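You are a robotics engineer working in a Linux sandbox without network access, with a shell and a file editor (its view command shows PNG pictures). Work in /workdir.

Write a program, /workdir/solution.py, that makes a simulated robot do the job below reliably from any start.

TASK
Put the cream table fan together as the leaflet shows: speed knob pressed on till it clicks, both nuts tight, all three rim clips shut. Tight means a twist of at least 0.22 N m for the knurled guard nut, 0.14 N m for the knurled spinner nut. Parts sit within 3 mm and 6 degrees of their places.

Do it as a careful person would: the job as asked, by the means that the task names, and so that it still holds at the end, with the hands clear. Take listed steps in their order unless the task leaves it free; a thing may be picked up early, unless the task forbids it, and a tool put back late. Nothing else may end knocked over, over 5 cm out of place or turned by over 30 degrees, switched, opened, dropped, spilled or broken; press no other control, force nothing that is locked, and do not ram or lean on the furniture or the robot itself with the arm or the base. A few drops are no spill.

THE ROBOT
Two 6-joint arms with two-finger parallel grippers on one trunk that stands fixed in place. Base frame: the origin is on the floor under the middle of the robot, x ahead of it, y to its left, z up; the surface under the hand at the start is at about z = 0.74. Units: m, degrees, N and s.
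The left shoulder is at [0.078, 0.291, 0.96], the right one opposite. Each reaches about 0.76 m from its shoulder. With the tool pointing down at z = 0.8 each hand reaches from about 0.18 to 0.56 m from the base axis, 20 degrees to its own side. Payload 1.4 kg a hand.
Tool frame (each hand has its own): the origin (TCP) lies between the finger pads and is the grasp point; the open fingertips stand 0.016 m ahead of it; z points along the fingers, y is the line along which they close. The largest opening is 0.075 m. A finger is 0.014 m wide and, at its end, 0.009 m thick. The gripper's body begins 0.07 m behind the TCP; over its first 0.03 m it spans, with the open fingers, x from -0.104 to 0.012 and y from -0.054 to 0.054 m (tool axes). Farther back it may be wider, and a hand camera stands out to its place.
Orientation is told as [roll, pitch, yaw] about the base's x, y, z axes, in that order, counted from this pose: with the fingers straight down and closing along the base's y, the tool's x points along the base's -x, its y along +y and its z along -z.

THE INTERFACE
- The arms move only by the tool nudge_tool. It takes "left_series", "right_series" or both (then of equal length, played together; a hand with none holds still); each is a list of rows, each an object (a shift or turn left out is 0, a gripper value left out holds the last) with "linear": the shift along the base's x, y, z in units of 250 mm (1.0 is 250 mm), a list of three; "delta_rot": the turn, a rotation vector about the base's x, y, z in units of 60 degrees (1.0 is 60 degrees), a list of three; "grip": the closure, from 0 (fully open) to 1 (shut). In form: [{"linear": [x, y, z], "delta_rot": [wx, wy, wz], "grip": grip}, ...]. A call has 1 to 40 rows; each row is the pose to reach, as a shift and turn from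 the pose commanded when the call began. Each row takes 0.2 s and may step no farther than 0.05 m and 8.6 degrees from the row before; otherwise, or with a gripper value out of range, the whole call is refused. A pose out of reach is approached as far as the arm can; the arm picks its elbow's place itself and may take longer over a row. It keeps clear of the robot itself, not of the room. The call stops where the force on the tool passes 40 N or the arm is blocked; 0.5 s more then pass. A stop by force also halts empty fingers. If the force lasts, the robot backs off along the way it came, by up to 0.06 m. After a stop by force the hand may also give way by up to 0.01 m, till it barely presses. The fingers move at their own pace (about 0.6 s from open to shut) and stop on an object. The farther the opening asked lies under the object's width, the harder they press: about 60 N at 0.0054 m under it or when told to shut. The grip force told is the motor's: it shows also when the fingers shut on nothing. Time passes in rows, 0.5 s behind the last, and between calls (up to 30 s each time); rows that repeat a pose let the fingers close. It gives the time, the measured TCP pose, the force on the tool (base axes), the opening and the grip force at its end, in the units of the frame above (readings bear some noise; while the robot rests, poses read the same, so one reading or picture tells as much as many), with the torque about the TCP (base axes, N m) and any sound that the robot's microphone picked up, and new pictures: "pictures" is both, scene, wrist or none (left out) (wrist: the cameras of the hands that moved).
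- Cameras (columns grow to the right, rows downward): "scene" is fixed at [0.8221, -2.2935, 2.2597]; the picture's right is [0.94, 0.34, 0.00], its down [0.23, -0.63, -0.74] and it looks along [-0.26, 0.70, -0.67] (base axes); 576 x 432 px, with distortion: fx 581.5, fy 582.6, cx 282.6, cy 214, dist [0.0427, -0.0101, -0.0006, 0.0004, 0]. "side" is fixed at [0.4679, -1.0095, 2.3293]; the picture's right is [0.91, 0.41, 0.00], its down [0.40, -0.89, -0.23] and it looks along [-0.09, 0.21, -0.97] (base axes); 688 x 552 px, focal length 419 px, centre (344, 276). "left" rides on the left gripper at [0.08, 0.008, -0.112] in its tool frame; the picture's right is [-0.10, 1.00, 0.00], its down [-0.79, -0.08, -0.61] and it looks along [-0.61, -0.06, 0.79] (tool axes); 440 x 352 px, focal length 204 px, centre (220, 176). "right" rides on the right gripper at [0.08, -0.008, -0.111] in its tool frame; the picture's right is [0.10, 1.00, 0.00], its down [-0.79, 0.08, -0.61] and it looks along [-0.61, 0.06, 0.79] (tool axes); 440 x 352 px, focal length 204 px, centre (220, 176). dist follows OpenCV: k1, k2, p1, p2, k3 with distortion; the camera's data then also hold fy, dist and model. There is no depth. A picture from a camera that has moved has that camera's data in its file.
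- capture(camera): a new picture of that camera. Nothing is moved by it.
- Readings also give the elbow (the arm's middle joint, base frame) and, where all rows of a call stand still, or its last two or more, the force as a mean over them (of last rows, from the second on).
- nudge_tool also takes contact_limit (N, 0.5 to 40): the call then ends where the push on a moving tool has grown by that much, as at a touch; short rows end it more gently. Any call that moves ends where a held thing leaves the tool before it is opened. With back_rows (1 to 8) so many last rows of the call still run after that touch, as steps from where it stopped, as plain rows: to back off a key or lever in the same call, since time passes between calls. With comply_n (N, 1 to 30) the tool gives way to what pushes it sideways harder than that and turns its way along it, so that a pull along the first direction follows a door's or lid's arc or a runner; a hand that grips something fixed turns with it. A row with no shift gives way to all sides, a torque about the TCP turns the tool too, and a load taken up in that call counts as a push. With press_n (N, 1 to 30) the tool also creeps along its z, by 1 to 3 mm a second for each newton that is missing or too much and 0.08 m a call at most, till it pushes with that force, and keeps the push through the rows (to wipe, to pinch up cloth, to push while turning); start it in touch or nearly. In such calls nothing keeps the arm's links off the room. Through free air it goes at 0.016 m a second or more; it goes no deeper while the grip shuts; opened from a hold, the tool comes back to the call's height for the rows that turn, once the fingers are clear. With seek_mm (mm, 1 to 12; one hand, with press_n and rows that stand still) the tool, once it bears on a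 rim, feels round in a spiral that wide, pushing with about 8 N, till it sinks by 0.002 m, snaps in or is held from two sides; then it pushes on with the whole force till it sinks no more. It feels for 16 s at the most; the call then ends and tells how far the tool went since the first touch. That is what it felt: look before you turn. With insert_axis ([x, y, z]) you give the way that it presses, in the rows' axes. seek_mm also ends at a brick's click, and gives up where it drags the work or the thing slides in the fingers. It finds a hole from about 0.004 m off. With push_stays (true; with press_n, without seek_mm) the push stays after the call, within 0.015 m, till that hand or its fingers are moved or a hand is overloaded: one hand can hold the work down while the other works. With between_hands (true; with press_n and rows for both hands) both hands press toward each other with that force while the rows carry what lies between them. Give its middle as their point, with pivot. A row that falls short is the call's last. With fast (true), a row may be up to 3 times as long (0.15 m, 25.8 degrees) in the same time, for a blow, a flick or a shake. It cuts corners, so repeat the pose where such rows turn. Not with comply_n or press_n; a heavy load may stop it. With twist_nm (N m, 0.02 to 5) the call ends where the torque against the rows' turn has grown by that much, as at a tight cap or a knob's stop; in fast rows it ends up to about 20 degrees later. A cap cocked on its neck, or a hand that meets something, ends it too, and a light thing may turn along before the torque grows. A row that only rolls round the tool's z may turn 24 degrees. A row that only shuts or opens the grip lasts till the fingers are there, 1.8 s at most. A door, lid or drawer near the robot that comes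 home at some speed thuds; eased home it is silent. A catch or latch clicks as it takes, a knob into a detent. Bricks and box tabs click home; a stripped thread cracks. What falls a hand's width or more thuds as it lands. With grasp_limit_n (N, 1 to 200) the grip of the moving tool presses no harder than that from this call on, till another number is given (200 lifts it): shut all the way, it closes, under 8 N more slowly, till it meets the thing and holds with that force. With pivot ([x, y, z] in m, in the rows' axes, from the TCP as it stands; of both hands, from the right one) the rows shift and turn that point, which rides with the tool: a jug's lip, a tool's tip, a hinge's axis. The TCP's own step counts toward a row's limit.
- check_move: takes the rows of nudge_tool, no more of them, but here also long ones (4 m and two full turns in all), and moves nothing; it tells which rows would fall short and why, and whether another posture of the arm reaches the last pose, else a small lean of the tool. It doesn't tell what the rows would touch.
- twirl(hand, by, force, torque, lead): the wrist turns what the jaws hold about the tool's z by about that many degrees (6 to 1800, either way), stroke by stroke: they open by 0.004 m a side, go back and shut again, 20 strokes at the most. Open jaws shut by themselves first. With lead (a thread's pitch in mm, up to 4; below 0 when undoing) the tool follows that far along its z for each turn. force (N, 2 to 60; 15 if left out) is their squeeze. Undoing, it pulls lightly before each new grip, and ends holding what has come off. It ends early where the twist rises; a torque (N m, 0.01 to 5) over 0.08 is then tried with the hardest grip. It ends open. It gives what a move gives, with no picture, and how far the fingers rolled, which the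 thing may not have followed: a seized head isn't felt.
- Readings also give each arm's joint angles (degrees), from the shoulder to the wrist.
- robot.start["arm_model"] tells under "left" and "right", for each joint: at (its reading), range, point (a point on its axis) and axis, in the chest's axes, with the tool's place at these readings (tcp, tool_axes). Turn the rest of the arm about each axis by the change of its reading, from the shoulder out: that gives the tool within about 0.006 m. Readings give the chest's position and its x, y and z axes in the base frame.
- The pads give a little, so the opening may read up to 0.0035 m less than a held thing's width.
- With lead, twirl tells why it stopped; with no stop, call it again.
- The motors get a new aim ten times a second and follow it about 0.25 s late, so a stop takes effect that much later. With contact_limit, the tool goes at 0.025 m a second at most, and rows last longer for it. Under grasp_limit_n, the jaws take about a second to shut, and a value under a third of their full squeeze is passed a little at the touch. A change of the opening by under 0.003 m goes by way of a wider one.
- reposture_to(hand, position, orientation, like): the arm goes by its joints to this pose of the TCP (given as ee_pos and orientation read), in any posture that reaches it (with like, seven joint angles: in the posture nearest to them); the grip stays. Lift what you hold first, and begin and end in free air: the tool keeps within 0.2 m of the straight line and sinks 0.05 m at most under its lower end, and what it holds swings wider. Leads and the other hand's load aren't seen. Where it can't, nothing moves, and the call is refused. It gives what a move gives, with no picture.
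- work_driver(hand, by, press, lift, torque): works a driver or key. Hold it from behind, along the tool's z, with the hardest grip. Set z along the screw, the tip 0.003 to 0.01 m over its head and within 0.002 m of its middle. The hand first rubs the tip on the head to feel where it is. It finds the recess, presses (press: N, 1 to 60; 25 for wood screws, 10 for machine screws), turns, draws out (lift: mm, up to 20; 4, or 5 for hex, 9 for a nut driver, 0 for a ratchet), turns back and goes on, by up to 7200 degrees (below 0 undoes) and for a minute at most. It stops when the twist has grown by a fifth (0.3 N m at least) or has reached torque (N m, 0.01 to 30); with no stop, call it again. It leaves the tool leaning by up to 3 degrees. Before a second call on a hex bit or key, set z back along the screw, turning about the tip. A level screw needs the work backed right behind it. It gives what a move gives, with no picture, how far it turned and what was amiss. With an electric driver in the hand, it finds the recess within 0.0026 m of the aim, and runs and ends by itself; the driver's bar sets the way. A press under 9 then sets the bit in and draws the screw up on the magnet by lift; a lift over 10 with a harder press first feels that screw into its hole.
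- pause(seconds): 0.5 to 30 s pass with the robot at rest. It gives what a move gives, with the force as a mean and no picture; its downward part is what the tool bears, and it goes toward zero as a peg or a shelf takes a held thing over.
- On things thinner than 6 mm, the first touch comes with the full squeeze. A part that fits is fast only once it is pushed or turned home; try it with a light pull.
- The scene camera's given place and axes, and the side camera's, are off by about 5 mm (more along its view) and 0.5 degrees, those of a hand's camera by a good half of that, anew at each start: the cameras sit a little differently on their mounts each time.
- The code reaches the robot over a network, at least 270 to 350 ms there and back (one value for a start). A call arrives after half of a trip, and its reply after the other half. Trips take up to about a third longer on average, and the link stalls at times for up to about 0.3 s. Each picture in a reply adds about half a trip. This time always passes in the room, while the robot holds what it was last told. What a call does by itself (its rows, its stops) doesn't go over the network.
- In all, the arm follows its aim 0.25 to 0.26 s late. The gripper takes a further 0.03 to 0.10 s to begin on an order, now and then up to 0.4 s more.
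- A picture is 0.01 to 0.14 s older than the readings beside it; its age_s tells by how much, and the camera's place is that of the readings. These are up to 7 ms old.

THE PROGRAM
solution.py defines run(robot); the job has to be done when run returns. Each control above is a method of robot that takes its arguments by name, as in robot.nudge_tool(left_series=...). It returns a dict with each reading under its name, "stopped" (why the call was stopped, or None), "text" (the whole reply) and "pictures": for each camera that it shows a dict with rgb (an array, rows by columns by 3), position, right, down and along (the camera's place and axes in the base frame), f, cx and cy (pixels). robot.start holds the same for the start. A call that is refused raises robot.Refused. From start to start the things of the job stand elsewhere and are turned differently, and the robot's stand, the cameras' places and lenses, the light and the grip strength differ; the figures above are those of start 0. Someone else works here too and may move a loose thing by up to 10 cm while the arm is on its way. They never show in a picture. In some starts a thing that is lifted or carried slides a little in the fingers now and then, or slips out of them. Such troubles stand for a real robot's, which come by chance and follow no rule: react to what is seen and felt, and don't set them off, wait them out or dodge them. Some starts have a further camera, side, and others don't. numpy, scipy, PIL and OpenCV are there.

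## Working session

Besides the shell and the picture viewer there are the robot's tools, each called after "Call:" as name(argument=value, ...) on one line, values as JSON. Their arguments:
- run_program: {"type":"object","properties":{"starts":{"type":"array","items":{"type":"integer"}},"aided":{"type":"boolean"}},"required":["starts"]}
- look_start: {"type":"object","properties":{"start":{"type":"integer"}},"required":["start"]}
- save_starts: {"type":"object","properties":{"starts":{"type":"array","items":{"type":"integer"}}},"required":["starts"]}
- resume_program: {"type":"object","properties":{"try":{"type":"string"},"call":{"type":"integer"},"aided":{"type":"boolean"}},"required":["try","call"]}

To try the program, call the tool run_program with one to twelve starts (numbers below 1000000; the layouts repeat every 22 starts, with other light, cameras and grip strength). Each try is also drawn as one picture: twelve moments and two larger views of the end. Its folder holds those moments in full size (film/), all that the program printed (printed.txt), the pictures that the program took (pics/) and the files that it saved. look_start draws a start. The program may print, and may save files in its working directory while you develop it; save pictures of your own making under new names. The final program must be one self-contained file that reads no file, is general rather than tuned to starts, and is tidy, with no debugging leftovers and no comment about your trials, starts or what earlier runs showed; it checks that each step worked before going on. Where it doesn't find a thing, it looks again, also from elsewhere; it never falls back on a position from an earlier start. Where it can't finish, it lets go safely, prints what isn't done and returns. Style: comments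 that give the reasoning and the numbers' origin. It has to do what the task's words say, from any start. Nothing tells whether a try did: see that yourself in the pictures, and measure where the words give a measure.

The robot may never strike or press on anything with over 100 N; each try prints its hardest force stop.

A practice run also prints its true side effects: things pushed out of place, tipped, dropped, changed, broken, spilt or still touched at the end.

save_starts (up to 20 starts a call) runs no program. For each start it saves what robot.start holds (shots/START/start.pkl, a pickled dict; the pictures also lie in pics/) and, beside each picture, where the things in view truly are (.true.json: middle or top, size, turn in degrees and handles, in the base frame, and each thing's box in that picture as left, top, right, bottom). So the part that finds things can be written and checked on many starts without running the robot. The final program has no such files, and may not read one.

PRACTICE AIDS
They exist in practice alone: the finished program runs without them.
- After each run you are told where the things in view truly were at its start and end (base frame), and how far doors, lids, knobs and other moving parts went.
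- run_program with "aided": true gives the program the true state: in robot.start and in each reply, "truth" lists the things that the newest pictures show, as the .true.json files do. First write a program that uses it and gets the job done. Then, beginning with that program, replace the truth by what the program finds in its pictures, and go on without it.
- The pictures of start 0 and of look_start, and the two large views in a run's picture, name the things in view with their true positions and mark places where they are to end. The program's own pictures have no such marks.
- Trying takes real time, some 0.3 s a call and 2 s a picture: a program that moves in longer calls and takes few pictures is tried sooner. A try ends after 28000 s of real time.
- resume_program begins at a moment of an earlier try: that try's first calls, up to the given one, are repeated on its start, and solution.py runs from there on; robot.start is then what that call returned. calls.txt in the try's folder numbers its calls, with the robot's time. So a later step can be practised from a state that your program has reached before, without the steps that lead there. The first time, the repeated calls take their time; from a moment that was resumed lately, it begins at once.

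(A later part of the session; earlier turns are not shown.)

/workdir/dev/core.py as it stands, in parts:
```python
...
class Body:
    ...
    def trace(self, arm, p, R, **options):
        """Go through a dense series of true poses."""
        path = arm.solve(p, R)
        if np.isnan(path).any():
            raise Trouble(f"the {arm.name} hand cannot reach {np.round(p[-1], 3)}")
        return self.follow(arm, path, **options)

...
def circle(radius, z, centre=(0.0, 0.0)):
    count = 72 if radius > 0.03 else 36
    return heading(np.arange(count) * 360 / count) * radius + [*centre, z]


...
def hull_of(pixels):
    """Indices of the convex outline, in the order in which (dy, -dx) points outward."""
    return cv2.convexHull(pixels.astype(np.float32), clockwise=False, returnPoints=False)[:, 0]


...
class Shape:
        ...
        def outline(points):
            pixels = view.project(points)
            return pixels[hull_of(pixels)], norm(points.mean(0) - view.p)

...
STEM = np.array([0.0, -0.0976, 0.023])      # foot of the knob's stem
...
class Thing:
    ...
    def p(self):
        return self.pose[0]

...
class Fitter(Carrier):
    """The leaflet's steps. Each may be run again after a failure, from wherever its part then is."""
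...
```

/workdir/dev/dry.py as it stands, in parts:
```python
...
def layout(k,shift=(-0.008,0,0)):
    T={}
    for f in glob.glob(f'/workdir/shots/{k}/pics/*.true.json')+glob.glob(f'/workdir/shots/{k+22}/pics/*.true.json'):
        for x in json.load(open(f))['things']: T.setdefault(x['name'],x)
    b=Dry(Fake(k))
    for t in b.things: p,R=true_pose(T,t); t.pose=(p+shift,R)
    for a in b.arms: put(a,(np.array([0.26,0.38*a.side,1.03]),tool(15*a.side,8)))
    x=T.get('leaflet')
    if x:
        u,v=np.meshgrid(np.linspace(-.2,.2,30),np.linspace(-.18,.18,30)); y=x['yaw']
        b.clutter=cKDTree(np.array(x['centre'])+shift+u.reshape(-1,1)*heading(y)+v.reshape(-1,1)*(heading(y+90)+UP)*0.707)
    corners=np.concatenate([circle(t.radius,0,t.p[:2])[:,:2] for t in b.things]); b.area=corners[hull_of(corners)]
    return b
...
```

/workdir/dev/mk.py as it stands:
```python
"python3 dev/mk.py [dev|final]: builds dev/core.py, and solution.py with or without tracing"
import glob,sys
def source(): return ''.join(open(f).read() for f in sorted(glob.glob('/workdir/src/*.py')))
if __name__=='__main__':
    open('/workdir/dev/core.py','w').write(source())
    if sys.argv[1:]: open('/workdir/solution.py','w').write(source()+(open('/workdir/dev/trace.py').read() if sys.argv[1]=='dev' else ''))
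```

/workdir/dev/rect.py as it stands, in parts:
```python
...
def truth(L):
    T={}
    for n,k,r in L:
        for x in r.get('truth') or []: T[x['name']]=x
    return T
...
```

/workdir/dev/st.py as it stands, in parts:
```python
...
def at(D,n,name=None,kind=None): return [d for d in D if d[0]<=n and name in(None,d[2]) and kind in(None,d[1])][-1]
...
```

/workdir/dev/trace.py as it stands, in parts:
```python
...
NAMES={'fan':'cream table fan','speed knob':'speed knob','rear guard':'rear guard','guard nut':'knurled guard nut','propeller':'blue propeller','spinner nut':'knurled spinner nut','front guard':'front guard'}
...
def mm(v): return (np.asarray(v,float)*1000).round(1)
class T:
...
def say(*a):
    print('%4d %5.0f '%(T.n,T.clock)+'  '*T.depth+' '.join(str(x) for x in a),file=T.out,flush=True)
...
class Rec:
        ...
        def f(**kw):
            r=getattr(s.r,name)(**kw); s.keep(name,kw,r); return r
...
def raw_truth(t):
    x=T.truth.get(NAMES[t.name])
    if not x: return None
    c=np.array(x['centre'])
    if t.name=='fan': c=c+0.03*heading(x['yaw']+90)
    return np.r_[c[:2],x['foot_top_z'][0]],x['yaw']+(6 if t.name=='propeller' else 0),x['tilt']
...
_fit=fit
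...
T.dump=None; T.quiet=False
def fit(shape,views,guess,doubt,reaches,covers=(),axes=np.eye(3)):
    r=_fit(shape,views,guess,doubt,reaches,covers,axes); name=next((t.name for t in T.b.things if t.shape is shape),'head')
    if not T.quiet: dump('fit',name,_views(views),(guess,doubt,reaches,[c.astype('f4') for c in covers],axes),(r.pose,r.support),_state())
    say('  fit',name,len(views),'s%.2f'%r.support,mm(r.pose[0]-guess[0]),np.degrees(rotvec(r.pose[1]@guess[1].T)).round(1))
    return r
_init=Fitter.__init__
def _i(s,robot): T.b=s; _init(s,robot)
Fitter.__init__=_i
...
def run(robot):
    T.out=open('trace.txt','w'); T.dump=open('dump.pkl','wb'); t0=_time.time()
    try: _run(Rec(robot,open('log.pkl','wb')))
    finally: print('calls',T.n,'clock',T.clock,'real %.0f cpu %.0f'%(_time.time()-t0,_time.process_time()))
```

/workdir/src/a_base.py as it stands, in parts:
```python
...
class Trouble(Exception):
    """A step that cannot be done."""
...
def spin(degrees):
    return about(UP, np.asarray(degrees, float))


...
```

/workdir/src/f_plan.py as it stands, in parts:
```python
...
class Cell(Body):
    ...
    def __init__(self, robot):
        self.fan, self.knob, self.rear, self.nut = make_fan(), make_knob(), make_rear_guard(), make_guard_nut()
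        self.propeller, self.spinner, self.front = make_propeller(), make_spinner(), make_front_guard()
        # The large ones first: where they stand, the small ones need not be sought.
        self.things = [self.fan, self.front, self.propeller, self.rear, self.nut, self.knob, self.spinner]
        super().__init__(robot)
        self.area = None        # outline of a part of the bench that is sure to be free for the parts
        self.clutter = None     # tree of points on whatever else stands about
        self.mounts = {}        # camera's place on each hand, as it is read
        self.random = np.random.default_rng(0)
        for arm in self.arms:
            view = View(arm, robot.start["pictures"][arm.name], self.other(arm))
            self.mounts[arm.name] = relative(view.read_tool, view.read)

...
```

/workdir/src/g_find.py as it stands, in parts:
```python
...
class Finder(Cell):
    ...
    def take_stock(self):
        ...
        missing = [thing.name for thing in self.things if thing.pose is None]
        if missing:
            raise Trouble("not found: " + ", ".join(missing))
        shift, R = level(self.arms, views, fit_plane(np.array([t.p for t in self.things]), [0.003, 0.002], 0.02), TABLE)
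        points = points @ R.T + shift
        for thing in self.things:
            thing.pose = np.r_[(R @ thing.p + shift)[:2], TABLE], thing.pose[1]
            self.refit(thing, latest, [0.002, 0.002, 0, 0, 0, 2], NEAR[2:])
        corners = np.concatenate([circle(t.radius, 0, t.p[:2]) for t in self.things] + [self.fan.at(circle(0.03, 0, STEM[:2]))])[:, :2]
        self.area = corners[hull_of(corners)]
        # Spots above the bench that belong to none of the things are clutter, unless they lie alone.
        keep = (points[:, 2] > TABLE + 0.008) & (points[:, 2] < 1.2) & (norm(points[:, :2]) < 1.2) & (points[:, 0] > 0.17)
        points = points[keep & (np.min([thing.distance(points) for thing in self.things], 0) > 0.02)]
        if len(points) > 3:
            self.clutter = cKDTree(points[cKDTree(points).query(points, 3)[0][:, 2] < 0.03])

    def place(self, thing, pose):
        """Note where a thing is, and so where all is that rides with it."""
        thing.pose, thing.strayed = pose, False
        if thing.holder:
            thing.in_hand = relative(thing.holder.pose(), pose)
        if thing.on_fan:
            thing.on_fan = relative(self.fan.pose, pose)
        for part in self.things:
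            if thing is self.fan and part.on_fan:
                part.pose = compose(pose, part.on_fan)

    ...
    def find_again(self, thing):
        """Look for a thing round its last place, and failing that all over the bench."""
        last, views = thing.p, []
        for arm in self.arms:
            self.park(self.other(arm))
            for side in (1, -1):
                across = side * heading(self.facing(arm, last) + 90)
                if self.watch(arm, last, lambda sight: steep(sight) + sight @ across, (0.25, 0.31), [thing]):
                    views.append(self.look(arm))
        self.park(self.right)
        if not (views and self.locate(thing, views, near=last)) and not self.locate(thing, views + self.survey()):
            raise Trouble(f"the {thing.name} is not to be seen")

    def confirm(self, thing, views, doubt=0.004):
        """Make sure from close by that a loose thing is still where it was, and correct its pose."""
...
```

```bash
cd /workdir; export OMP_NUM_THREADS=1 OPENBLAS_NUM_THREADS=1
python3 - <<'E'
import sys; sys.path.insert(0,'dev'); from ed import *
sub('g_find.py',"""        corners = np.concatenate([circle(t.radius, 0, t.p[:2]) for t in self.things] + [self.fan.at(circle(0.03, 0, STEM[:2]))])[:, :2]
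        self.area = corners[hull_of(corners)]
""","""        self.add_to_area([circle(t.radius, 0, t.p[:2]) for t in self.things] + [self.fan.at(circle(0.03, 0, STEM[:2]))])
""")
sub('g_find.py',"""    def place(self, thing, pose):
""","""    def add_to_area(self, outlines):
        corners = np.concatenate([self.area] + [outline[:, :2] for outline in outlines])
        self.area = corners[hull_of(corners)]

    def place(self, thing, pose):
""")
sub('g_find.py',"""            raise Trouble(f"the {thing.name} is not to be seen")
""","""            raise Trouble(f"the {thing.name} is not to be seen")
        self.add_to_area([circle(0.012, 0, thing.p[:2])])
""")
sub('f_plan.py',"self.area = None        # outline of a part of the bench that is sure to be free for the parts","self.area = np.zeros((0, 2))    # outline of a part of the bench that is sure to be free for the parts")
s=open('dev/dry.py').read()
s=s.replace("corners=np.concatenate([circle(t.radius,0,t.p[:2])[:,:2] for t in b.things]); b.area=corners[hull_of(corners)]","b.add_to_area([circle(t.radius,0,t.p[:2]) for t in b.things]+[b.fan.at(circle(0.03,0,STEM[:2]))])")
open('dev/dry.py','w').write(s)
E
python3 dev/mk.py dev; (python3 dev/dry.py 2 13 & python3 dev/dry.py 17 20; wait); cat dev/st.py dev/again.py dev/tru.py dev/tr.sh
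```

```text
2  spe:l1.5/40 press:r9 rea:r2.2/0 s100 gua:l1.6/30 pro:r1.3/45 s100 spi:l1.8/40 fro:r2.1/30 cl3.9 cl4.1 cr4.1 | 234 calls 68 pics 33s
17  spe:r1.8/35 press:r10 rea:r2.2/0 s100 gua:r1.6/45> gua:r1.5/30 s100 spi:r1.8/40> DRAG:l90@135,dn-6,m1.6 pro:r2.1/40 s100 spi:r1.8/35 fro:r2.1/35 cl3.5 cl4.1 cr4.0 | 261 calls 76 pics 38s
13  spe:l1.8/20> spe:r1.8/35 press:r10 rea:r2.2/0 s100 gua:r1.5/40> gua:r1.6/25 DRAG:l50@135,dn13,m1.1 DRAG:l30@59,dn0,m1.2 pro:l1.3/50 s100 spi:r1.6/45> spi:r1.8/35 fro:r2.1/35 cl3.8 cl4.1 cr3.8 | 295 calls 81 pics 41s
20  spe:l1.6/5> spe:r1.5/35 press:r9 rea:r1.5/25 s100 gua:l1.6/35> gua:r1.6/30 DRAG:r130@-105,dn9,m2.1 pro:r2.1/40 s100 spi:l1.8/40> spi:r1.8/30 fro:r2.1/30 cl3.8 cl4.1 cr4.0 | 287 calls 79 pics 39s
"states from dump.pkl: D=dumps(run); b=build(run,entry,cls); views(run,b,entry)"
import sys,pickle,glob,os; sys.path.insert(0,'/workdir/dev')
from dry import *
from again import log,folder,tile,numbers
def dumps(run):
    D=[]; f=open(folder(run)+'/dump.pkl','rb')
    while True:
        try: D.append(pickle.load(f))
        except Exception: return D
def at(D,n,name=None,kind=None): return [d for d in D if d[0]<=n and name in(None,d[2]) and kind in(None,d[1])][-1]
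_L={}
def LOG(run):
    if run not in _L: _L[run]=log(run)
    return _L[run]
class Start:
    Refused=ZeroDivisionError
    def __init__(s,run):
        s.start=dict(LOG(run)[0][2]); s.start['pictures']={c:dict(p,rgb=np.zeros((352,440,3),np.uint8)) for c,p in s.start['pictures'].items()}
def build(run,D,d,cls=Dry):
    b=cls(Start(run)); s=d[6]
    for a,(ch,err,q,tr,read,w) in zip(b.arms,s['arms']):
        a.levelled=Chain(*ch); a.set_errors(err); a.q,a.trailing,a.read,a.width=q,tr,read,w; a.aim=read
    for t in b.things:
        t.pose,h,t.in_hand,t.on_fan,t.strayed=s['things'][t.name][:5]; t.holder=h and getattr(b,h); t.as_gripped=t.in_hand
    b.area=s['area']; c=[x[7] for x in D if x[1]=='locate' and x[7] is not None]
    b.clutter=cKDTree(c[0]) if c else None
    b.truth,b.frame=s['truth'],s['frame']
    return b
def picture(run,n,hand):
    L=LOG(run); k=numbers(run)[sum(bool(x[2]['pictures']) for x in L[:n])]
    return cv2.imread(folder(run)+f'/pics/{k}_{hand}.png')[...,::-1].copy()
def views(run,b,d):
    out=[]
    for s in d[3]:
        v=View.__new__(View); v.__dict__.update(s); v.arm=getattr(b,s['hand']); v.rgb=picture(run,s['n'],s['hand']); v._levels=v._covered=None; out.append(v)
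    return out
"offline replay of a traced run: M,b,L=again(run,upto) stops when call upto+1 is asked for; M is the module"
import sys,pickle,types,glob,io,os,numpy as np,cv2
sys.path.insert(0,'/workdir/dev')
def folder(run): return glob.glob(f'/workdir/runs/{run}*')[0]
def log(run):
    L=[]; f=open(folder(run)+'/log.pkl','rb')
    while True:
        try: L.append(pickle.load(f))
        except Exception: return L
class Stop(BaseException): pass
import functools
@functools.lru_cache(None)
def numbers(run): return sorted({os.path.basename(f).split('_')[0] for f in glob.glob(folder(run)+'/pics/*.png')},key=int)
def reply(run,L,k):
    r=dict(L[k][2]); n=r['pictures'] and numbers(run)[sum(bool(x[2]['pictures']) for x in L[:k])]
    r['pictures']={c:dict(p,rgb=cv2.imread(folder(run)+f'/pics/{n}_{c}.png')[...,::-1].copy()) for c,p in r['pictures'].items() if c in('left','right')}
    return r
class Replay:
    class Refused(Exception): pass
    def __init__(s,run,L,upto): s.run,s.L,s.upto,s.k=run,L,upto,0; s.start=reply(run,L,0)
    def __getattr__(s,name):
        def f(**kw):
            s.k+=1
            if s.k>s.upto or s.k>=len(s.L): raise Stop
            assert s.L[s.k][0]==name and set(s.L[s.k][1])==set(kw),(s.k,name,s.L[s.k][0])
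            return reply(s.run,s.L,s.k)
        return f
def again(run,upto=10**6,new=False,out=None,patch=None):
    M=types.ModuleType('sol'); src=open(folder(run)+'/solution.py').read()
    if new: import mk; src=mk.source()+open('/workdir/dev/trace.py').read()
    exec(compile(src,'sol','exec'),M.__dict__); L=log(run); M.T.out=out or io.StringIO(); R=Replay(run,L,upto)
    look=M.Fitter.look; M.V={}
    def keep(s,arm): v=look(s,arm); M.V[R.k]=v; return v
    M.Fitter.look=keep
    if patch: patch(M)
    try: M._run(M.Rec(R,None))
    except Stop: pass
    M.T.out=sys.stdout
    return M,M.T.b,L
def show(M,v,items,r=40,sc=5,covers=(),centre=None,dots=True):
    c=v.project(items[0][1][0] if centre is None else centre).round().astype(int); x0,y0=c-r
    im=cv2.warpAffine(np.ascontiguousarray(v.rgb[...,::-1]),np.array([[sc,0,-x0*sc],[0,sc,-y0*sc]],float),(2*r*sc,2*r*sc),flags=cv2.INTER_CUBIC)
    for (shape,pose),col in zip(items if dots else [],[(0,0,255),(0,255,0),(255,0,255),(0,255,255)]):
        loc,n,k=shape.contour(v,pose,list(covers)+v.others)
        for u in v.project(pose[0]+loc@pose[1].T): cv2.circle(im,tuple(((u-[x0,y0])*sc).round().astype(int)),1 if sc>3 else 0,col,-1)
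    return np.ascontiguousarray(im[::-1,::-1])
def tile(ims,nc,out='/workdir/pics/a.png'):
    h=max(i.shape[0] for i in ims); w=max(i.shape[1] for i in ims)
    ims=[cv2.copyMakeBorder(i,0,h-i.shape[0],0,w-i.shape[1],0) for i in ims]
    while len(ims)%nc: ims.append(np.zeros_like(ims[0]))
    cv2.imwrite(out,np.vstack([np.hstack(ims[i:i+nc]) for i in range(0,len(ims),nc)]))
def snaps(run,upto,thing,**k):
    "replay, keeping for each refit of a thing the views, the guess and the result"
    S=[]
    def patch(M):
        f=M.fit
        def g(shape,views,guess,doubt,reaches,covers=(),axes=np.eye(3)):
            r=f(shape,views,guess,doubt,reaches,covers,axes)
            t=next((t for t in M.T.b.things if t.shape is shape),M.T.b.fan)
            S.append(dict(n=M.T.n,name=t.name,shape=shape,views=views,guess=guess,doubt=doubt,reaches=reaches,covers=covers,axes=axes,fit=r,true=M.true_of(t),held=t.holder,on_fan=t.on_fan,fan=M.T.b.fan.pose,truth=dict(M.T.truth)))
            return r
        M.fit=g
    M,b,L=again(run,upto,patch=patch,**k)
    return M,b,[s for s in S if thing is None or s['name']==thing]
"tru.py run name from to: truth of a thing in the replies"
import sys; sys.path.insert(0,'dev')
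from again import log
L=log(sys.argv[1])
for k,(n,kw,r) in enumerate(L):
    if int(sys.argv[3])<=k<=int(sys.argv[4]):
        t=r.get('truth') or []
        if isinstance(t,dict): t=t.get('things',[])
        for x in t:
            if sys.argv[2] in x['name'] and r['pictures']: print(k,r.get('clock'),{a:b for a,b in x.items() if a not in('box','name')})
#!/bin/bash
# tr.sh run from to [width]
awk -v a=$2 -v b=$3 '$1>=a && $1<=b' /workdir/runs/$1*/trace.txt | grep -v "  fit \| go(" | sed 's/  */ /g; s/\[ /[/g' | cut -c1-${4:-200}
```

```bash
cd /workdir; export OMP_NUM_THREADS=1 OPENBLAS_NUM_THREADS=1
python3 - <<'E'
s=open('dev/trace.py').read()
s=s.replace("def fit(shape,views,guess,doubt,reaches,covers=(),axes=np.eye(3)):\n    r=_fit(shape,views,guess,doubt,reaches,covers,axes);","def fit(shape,views,guess,doubt,reaches,covers=(),axes=np.eye(3),pivot=None):\n    r=_fit(shape,views,guess,doubt,reaches,covers,axes,pivot);")
s=s.replace("_init=Fitter.__init__\n",'''def tell_truth(s,things):
    if not T.truth: return
    s.robot.capture(camera='scene')
    for t in things:
        x=T.truth.get(NAMES[t.name]); f=raw_truth(s.fan)
        if x: say('TRUTH',t.name,'fresh' if x['name'] in T.fresh else 'old',x['centre'],'z',x['foot_top_z'],'yaw',x['yaw'],'tilt',x['tilt'],'from fan',mm(spin(-f[1])@(np.array(x['centre'])-f[0])))
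_clear=Fitter.clear_hands
def _cl(s):
    tell_truth(s,[t for t in s.things if t.strayed or t.holder]); return _clear(s)
_cl.__name__='clear_hands'; Fitter.clear_hands=_cl
class Enough(BaseException): pass
_again=Fitter.find_again
def _ag(s,thing):
    try: return _again(s,thing)
    except Trouble:
        T.lost+=1
        if T.truth and T.lost>=LOST:
            tell_truth(s,[thing]); raise Enough
        raise
T.lost=0; LOST=1
Fitter.find_again=_ag
_init=Fitter.__init__
''')
s=s.replace("    finally: print('calls'","    except Enough: print('ended early: lost')\n    finally: print('calls'")
open('dev/trace.py','w').write(s)
E
python3 dev/mk.py dev; python3 -c "import solution"; grep -n "fit(shape,views" dev/trace.py | head; df -h /workdir | tail -1; du -sh runs
```

```text
115:def fit(shape,views,guess,doubt,reaches,covers=(),axes=np.eye(3),pivot=None):
116:    r=_fit(shape,views,guess,doubt,reaches,covers,axes,pivot); name=next((t.name for t in T.b.things if t.shape is shape),'head')
/dev/vda        252G  2.6G   79G   4% /
616M	runs
```

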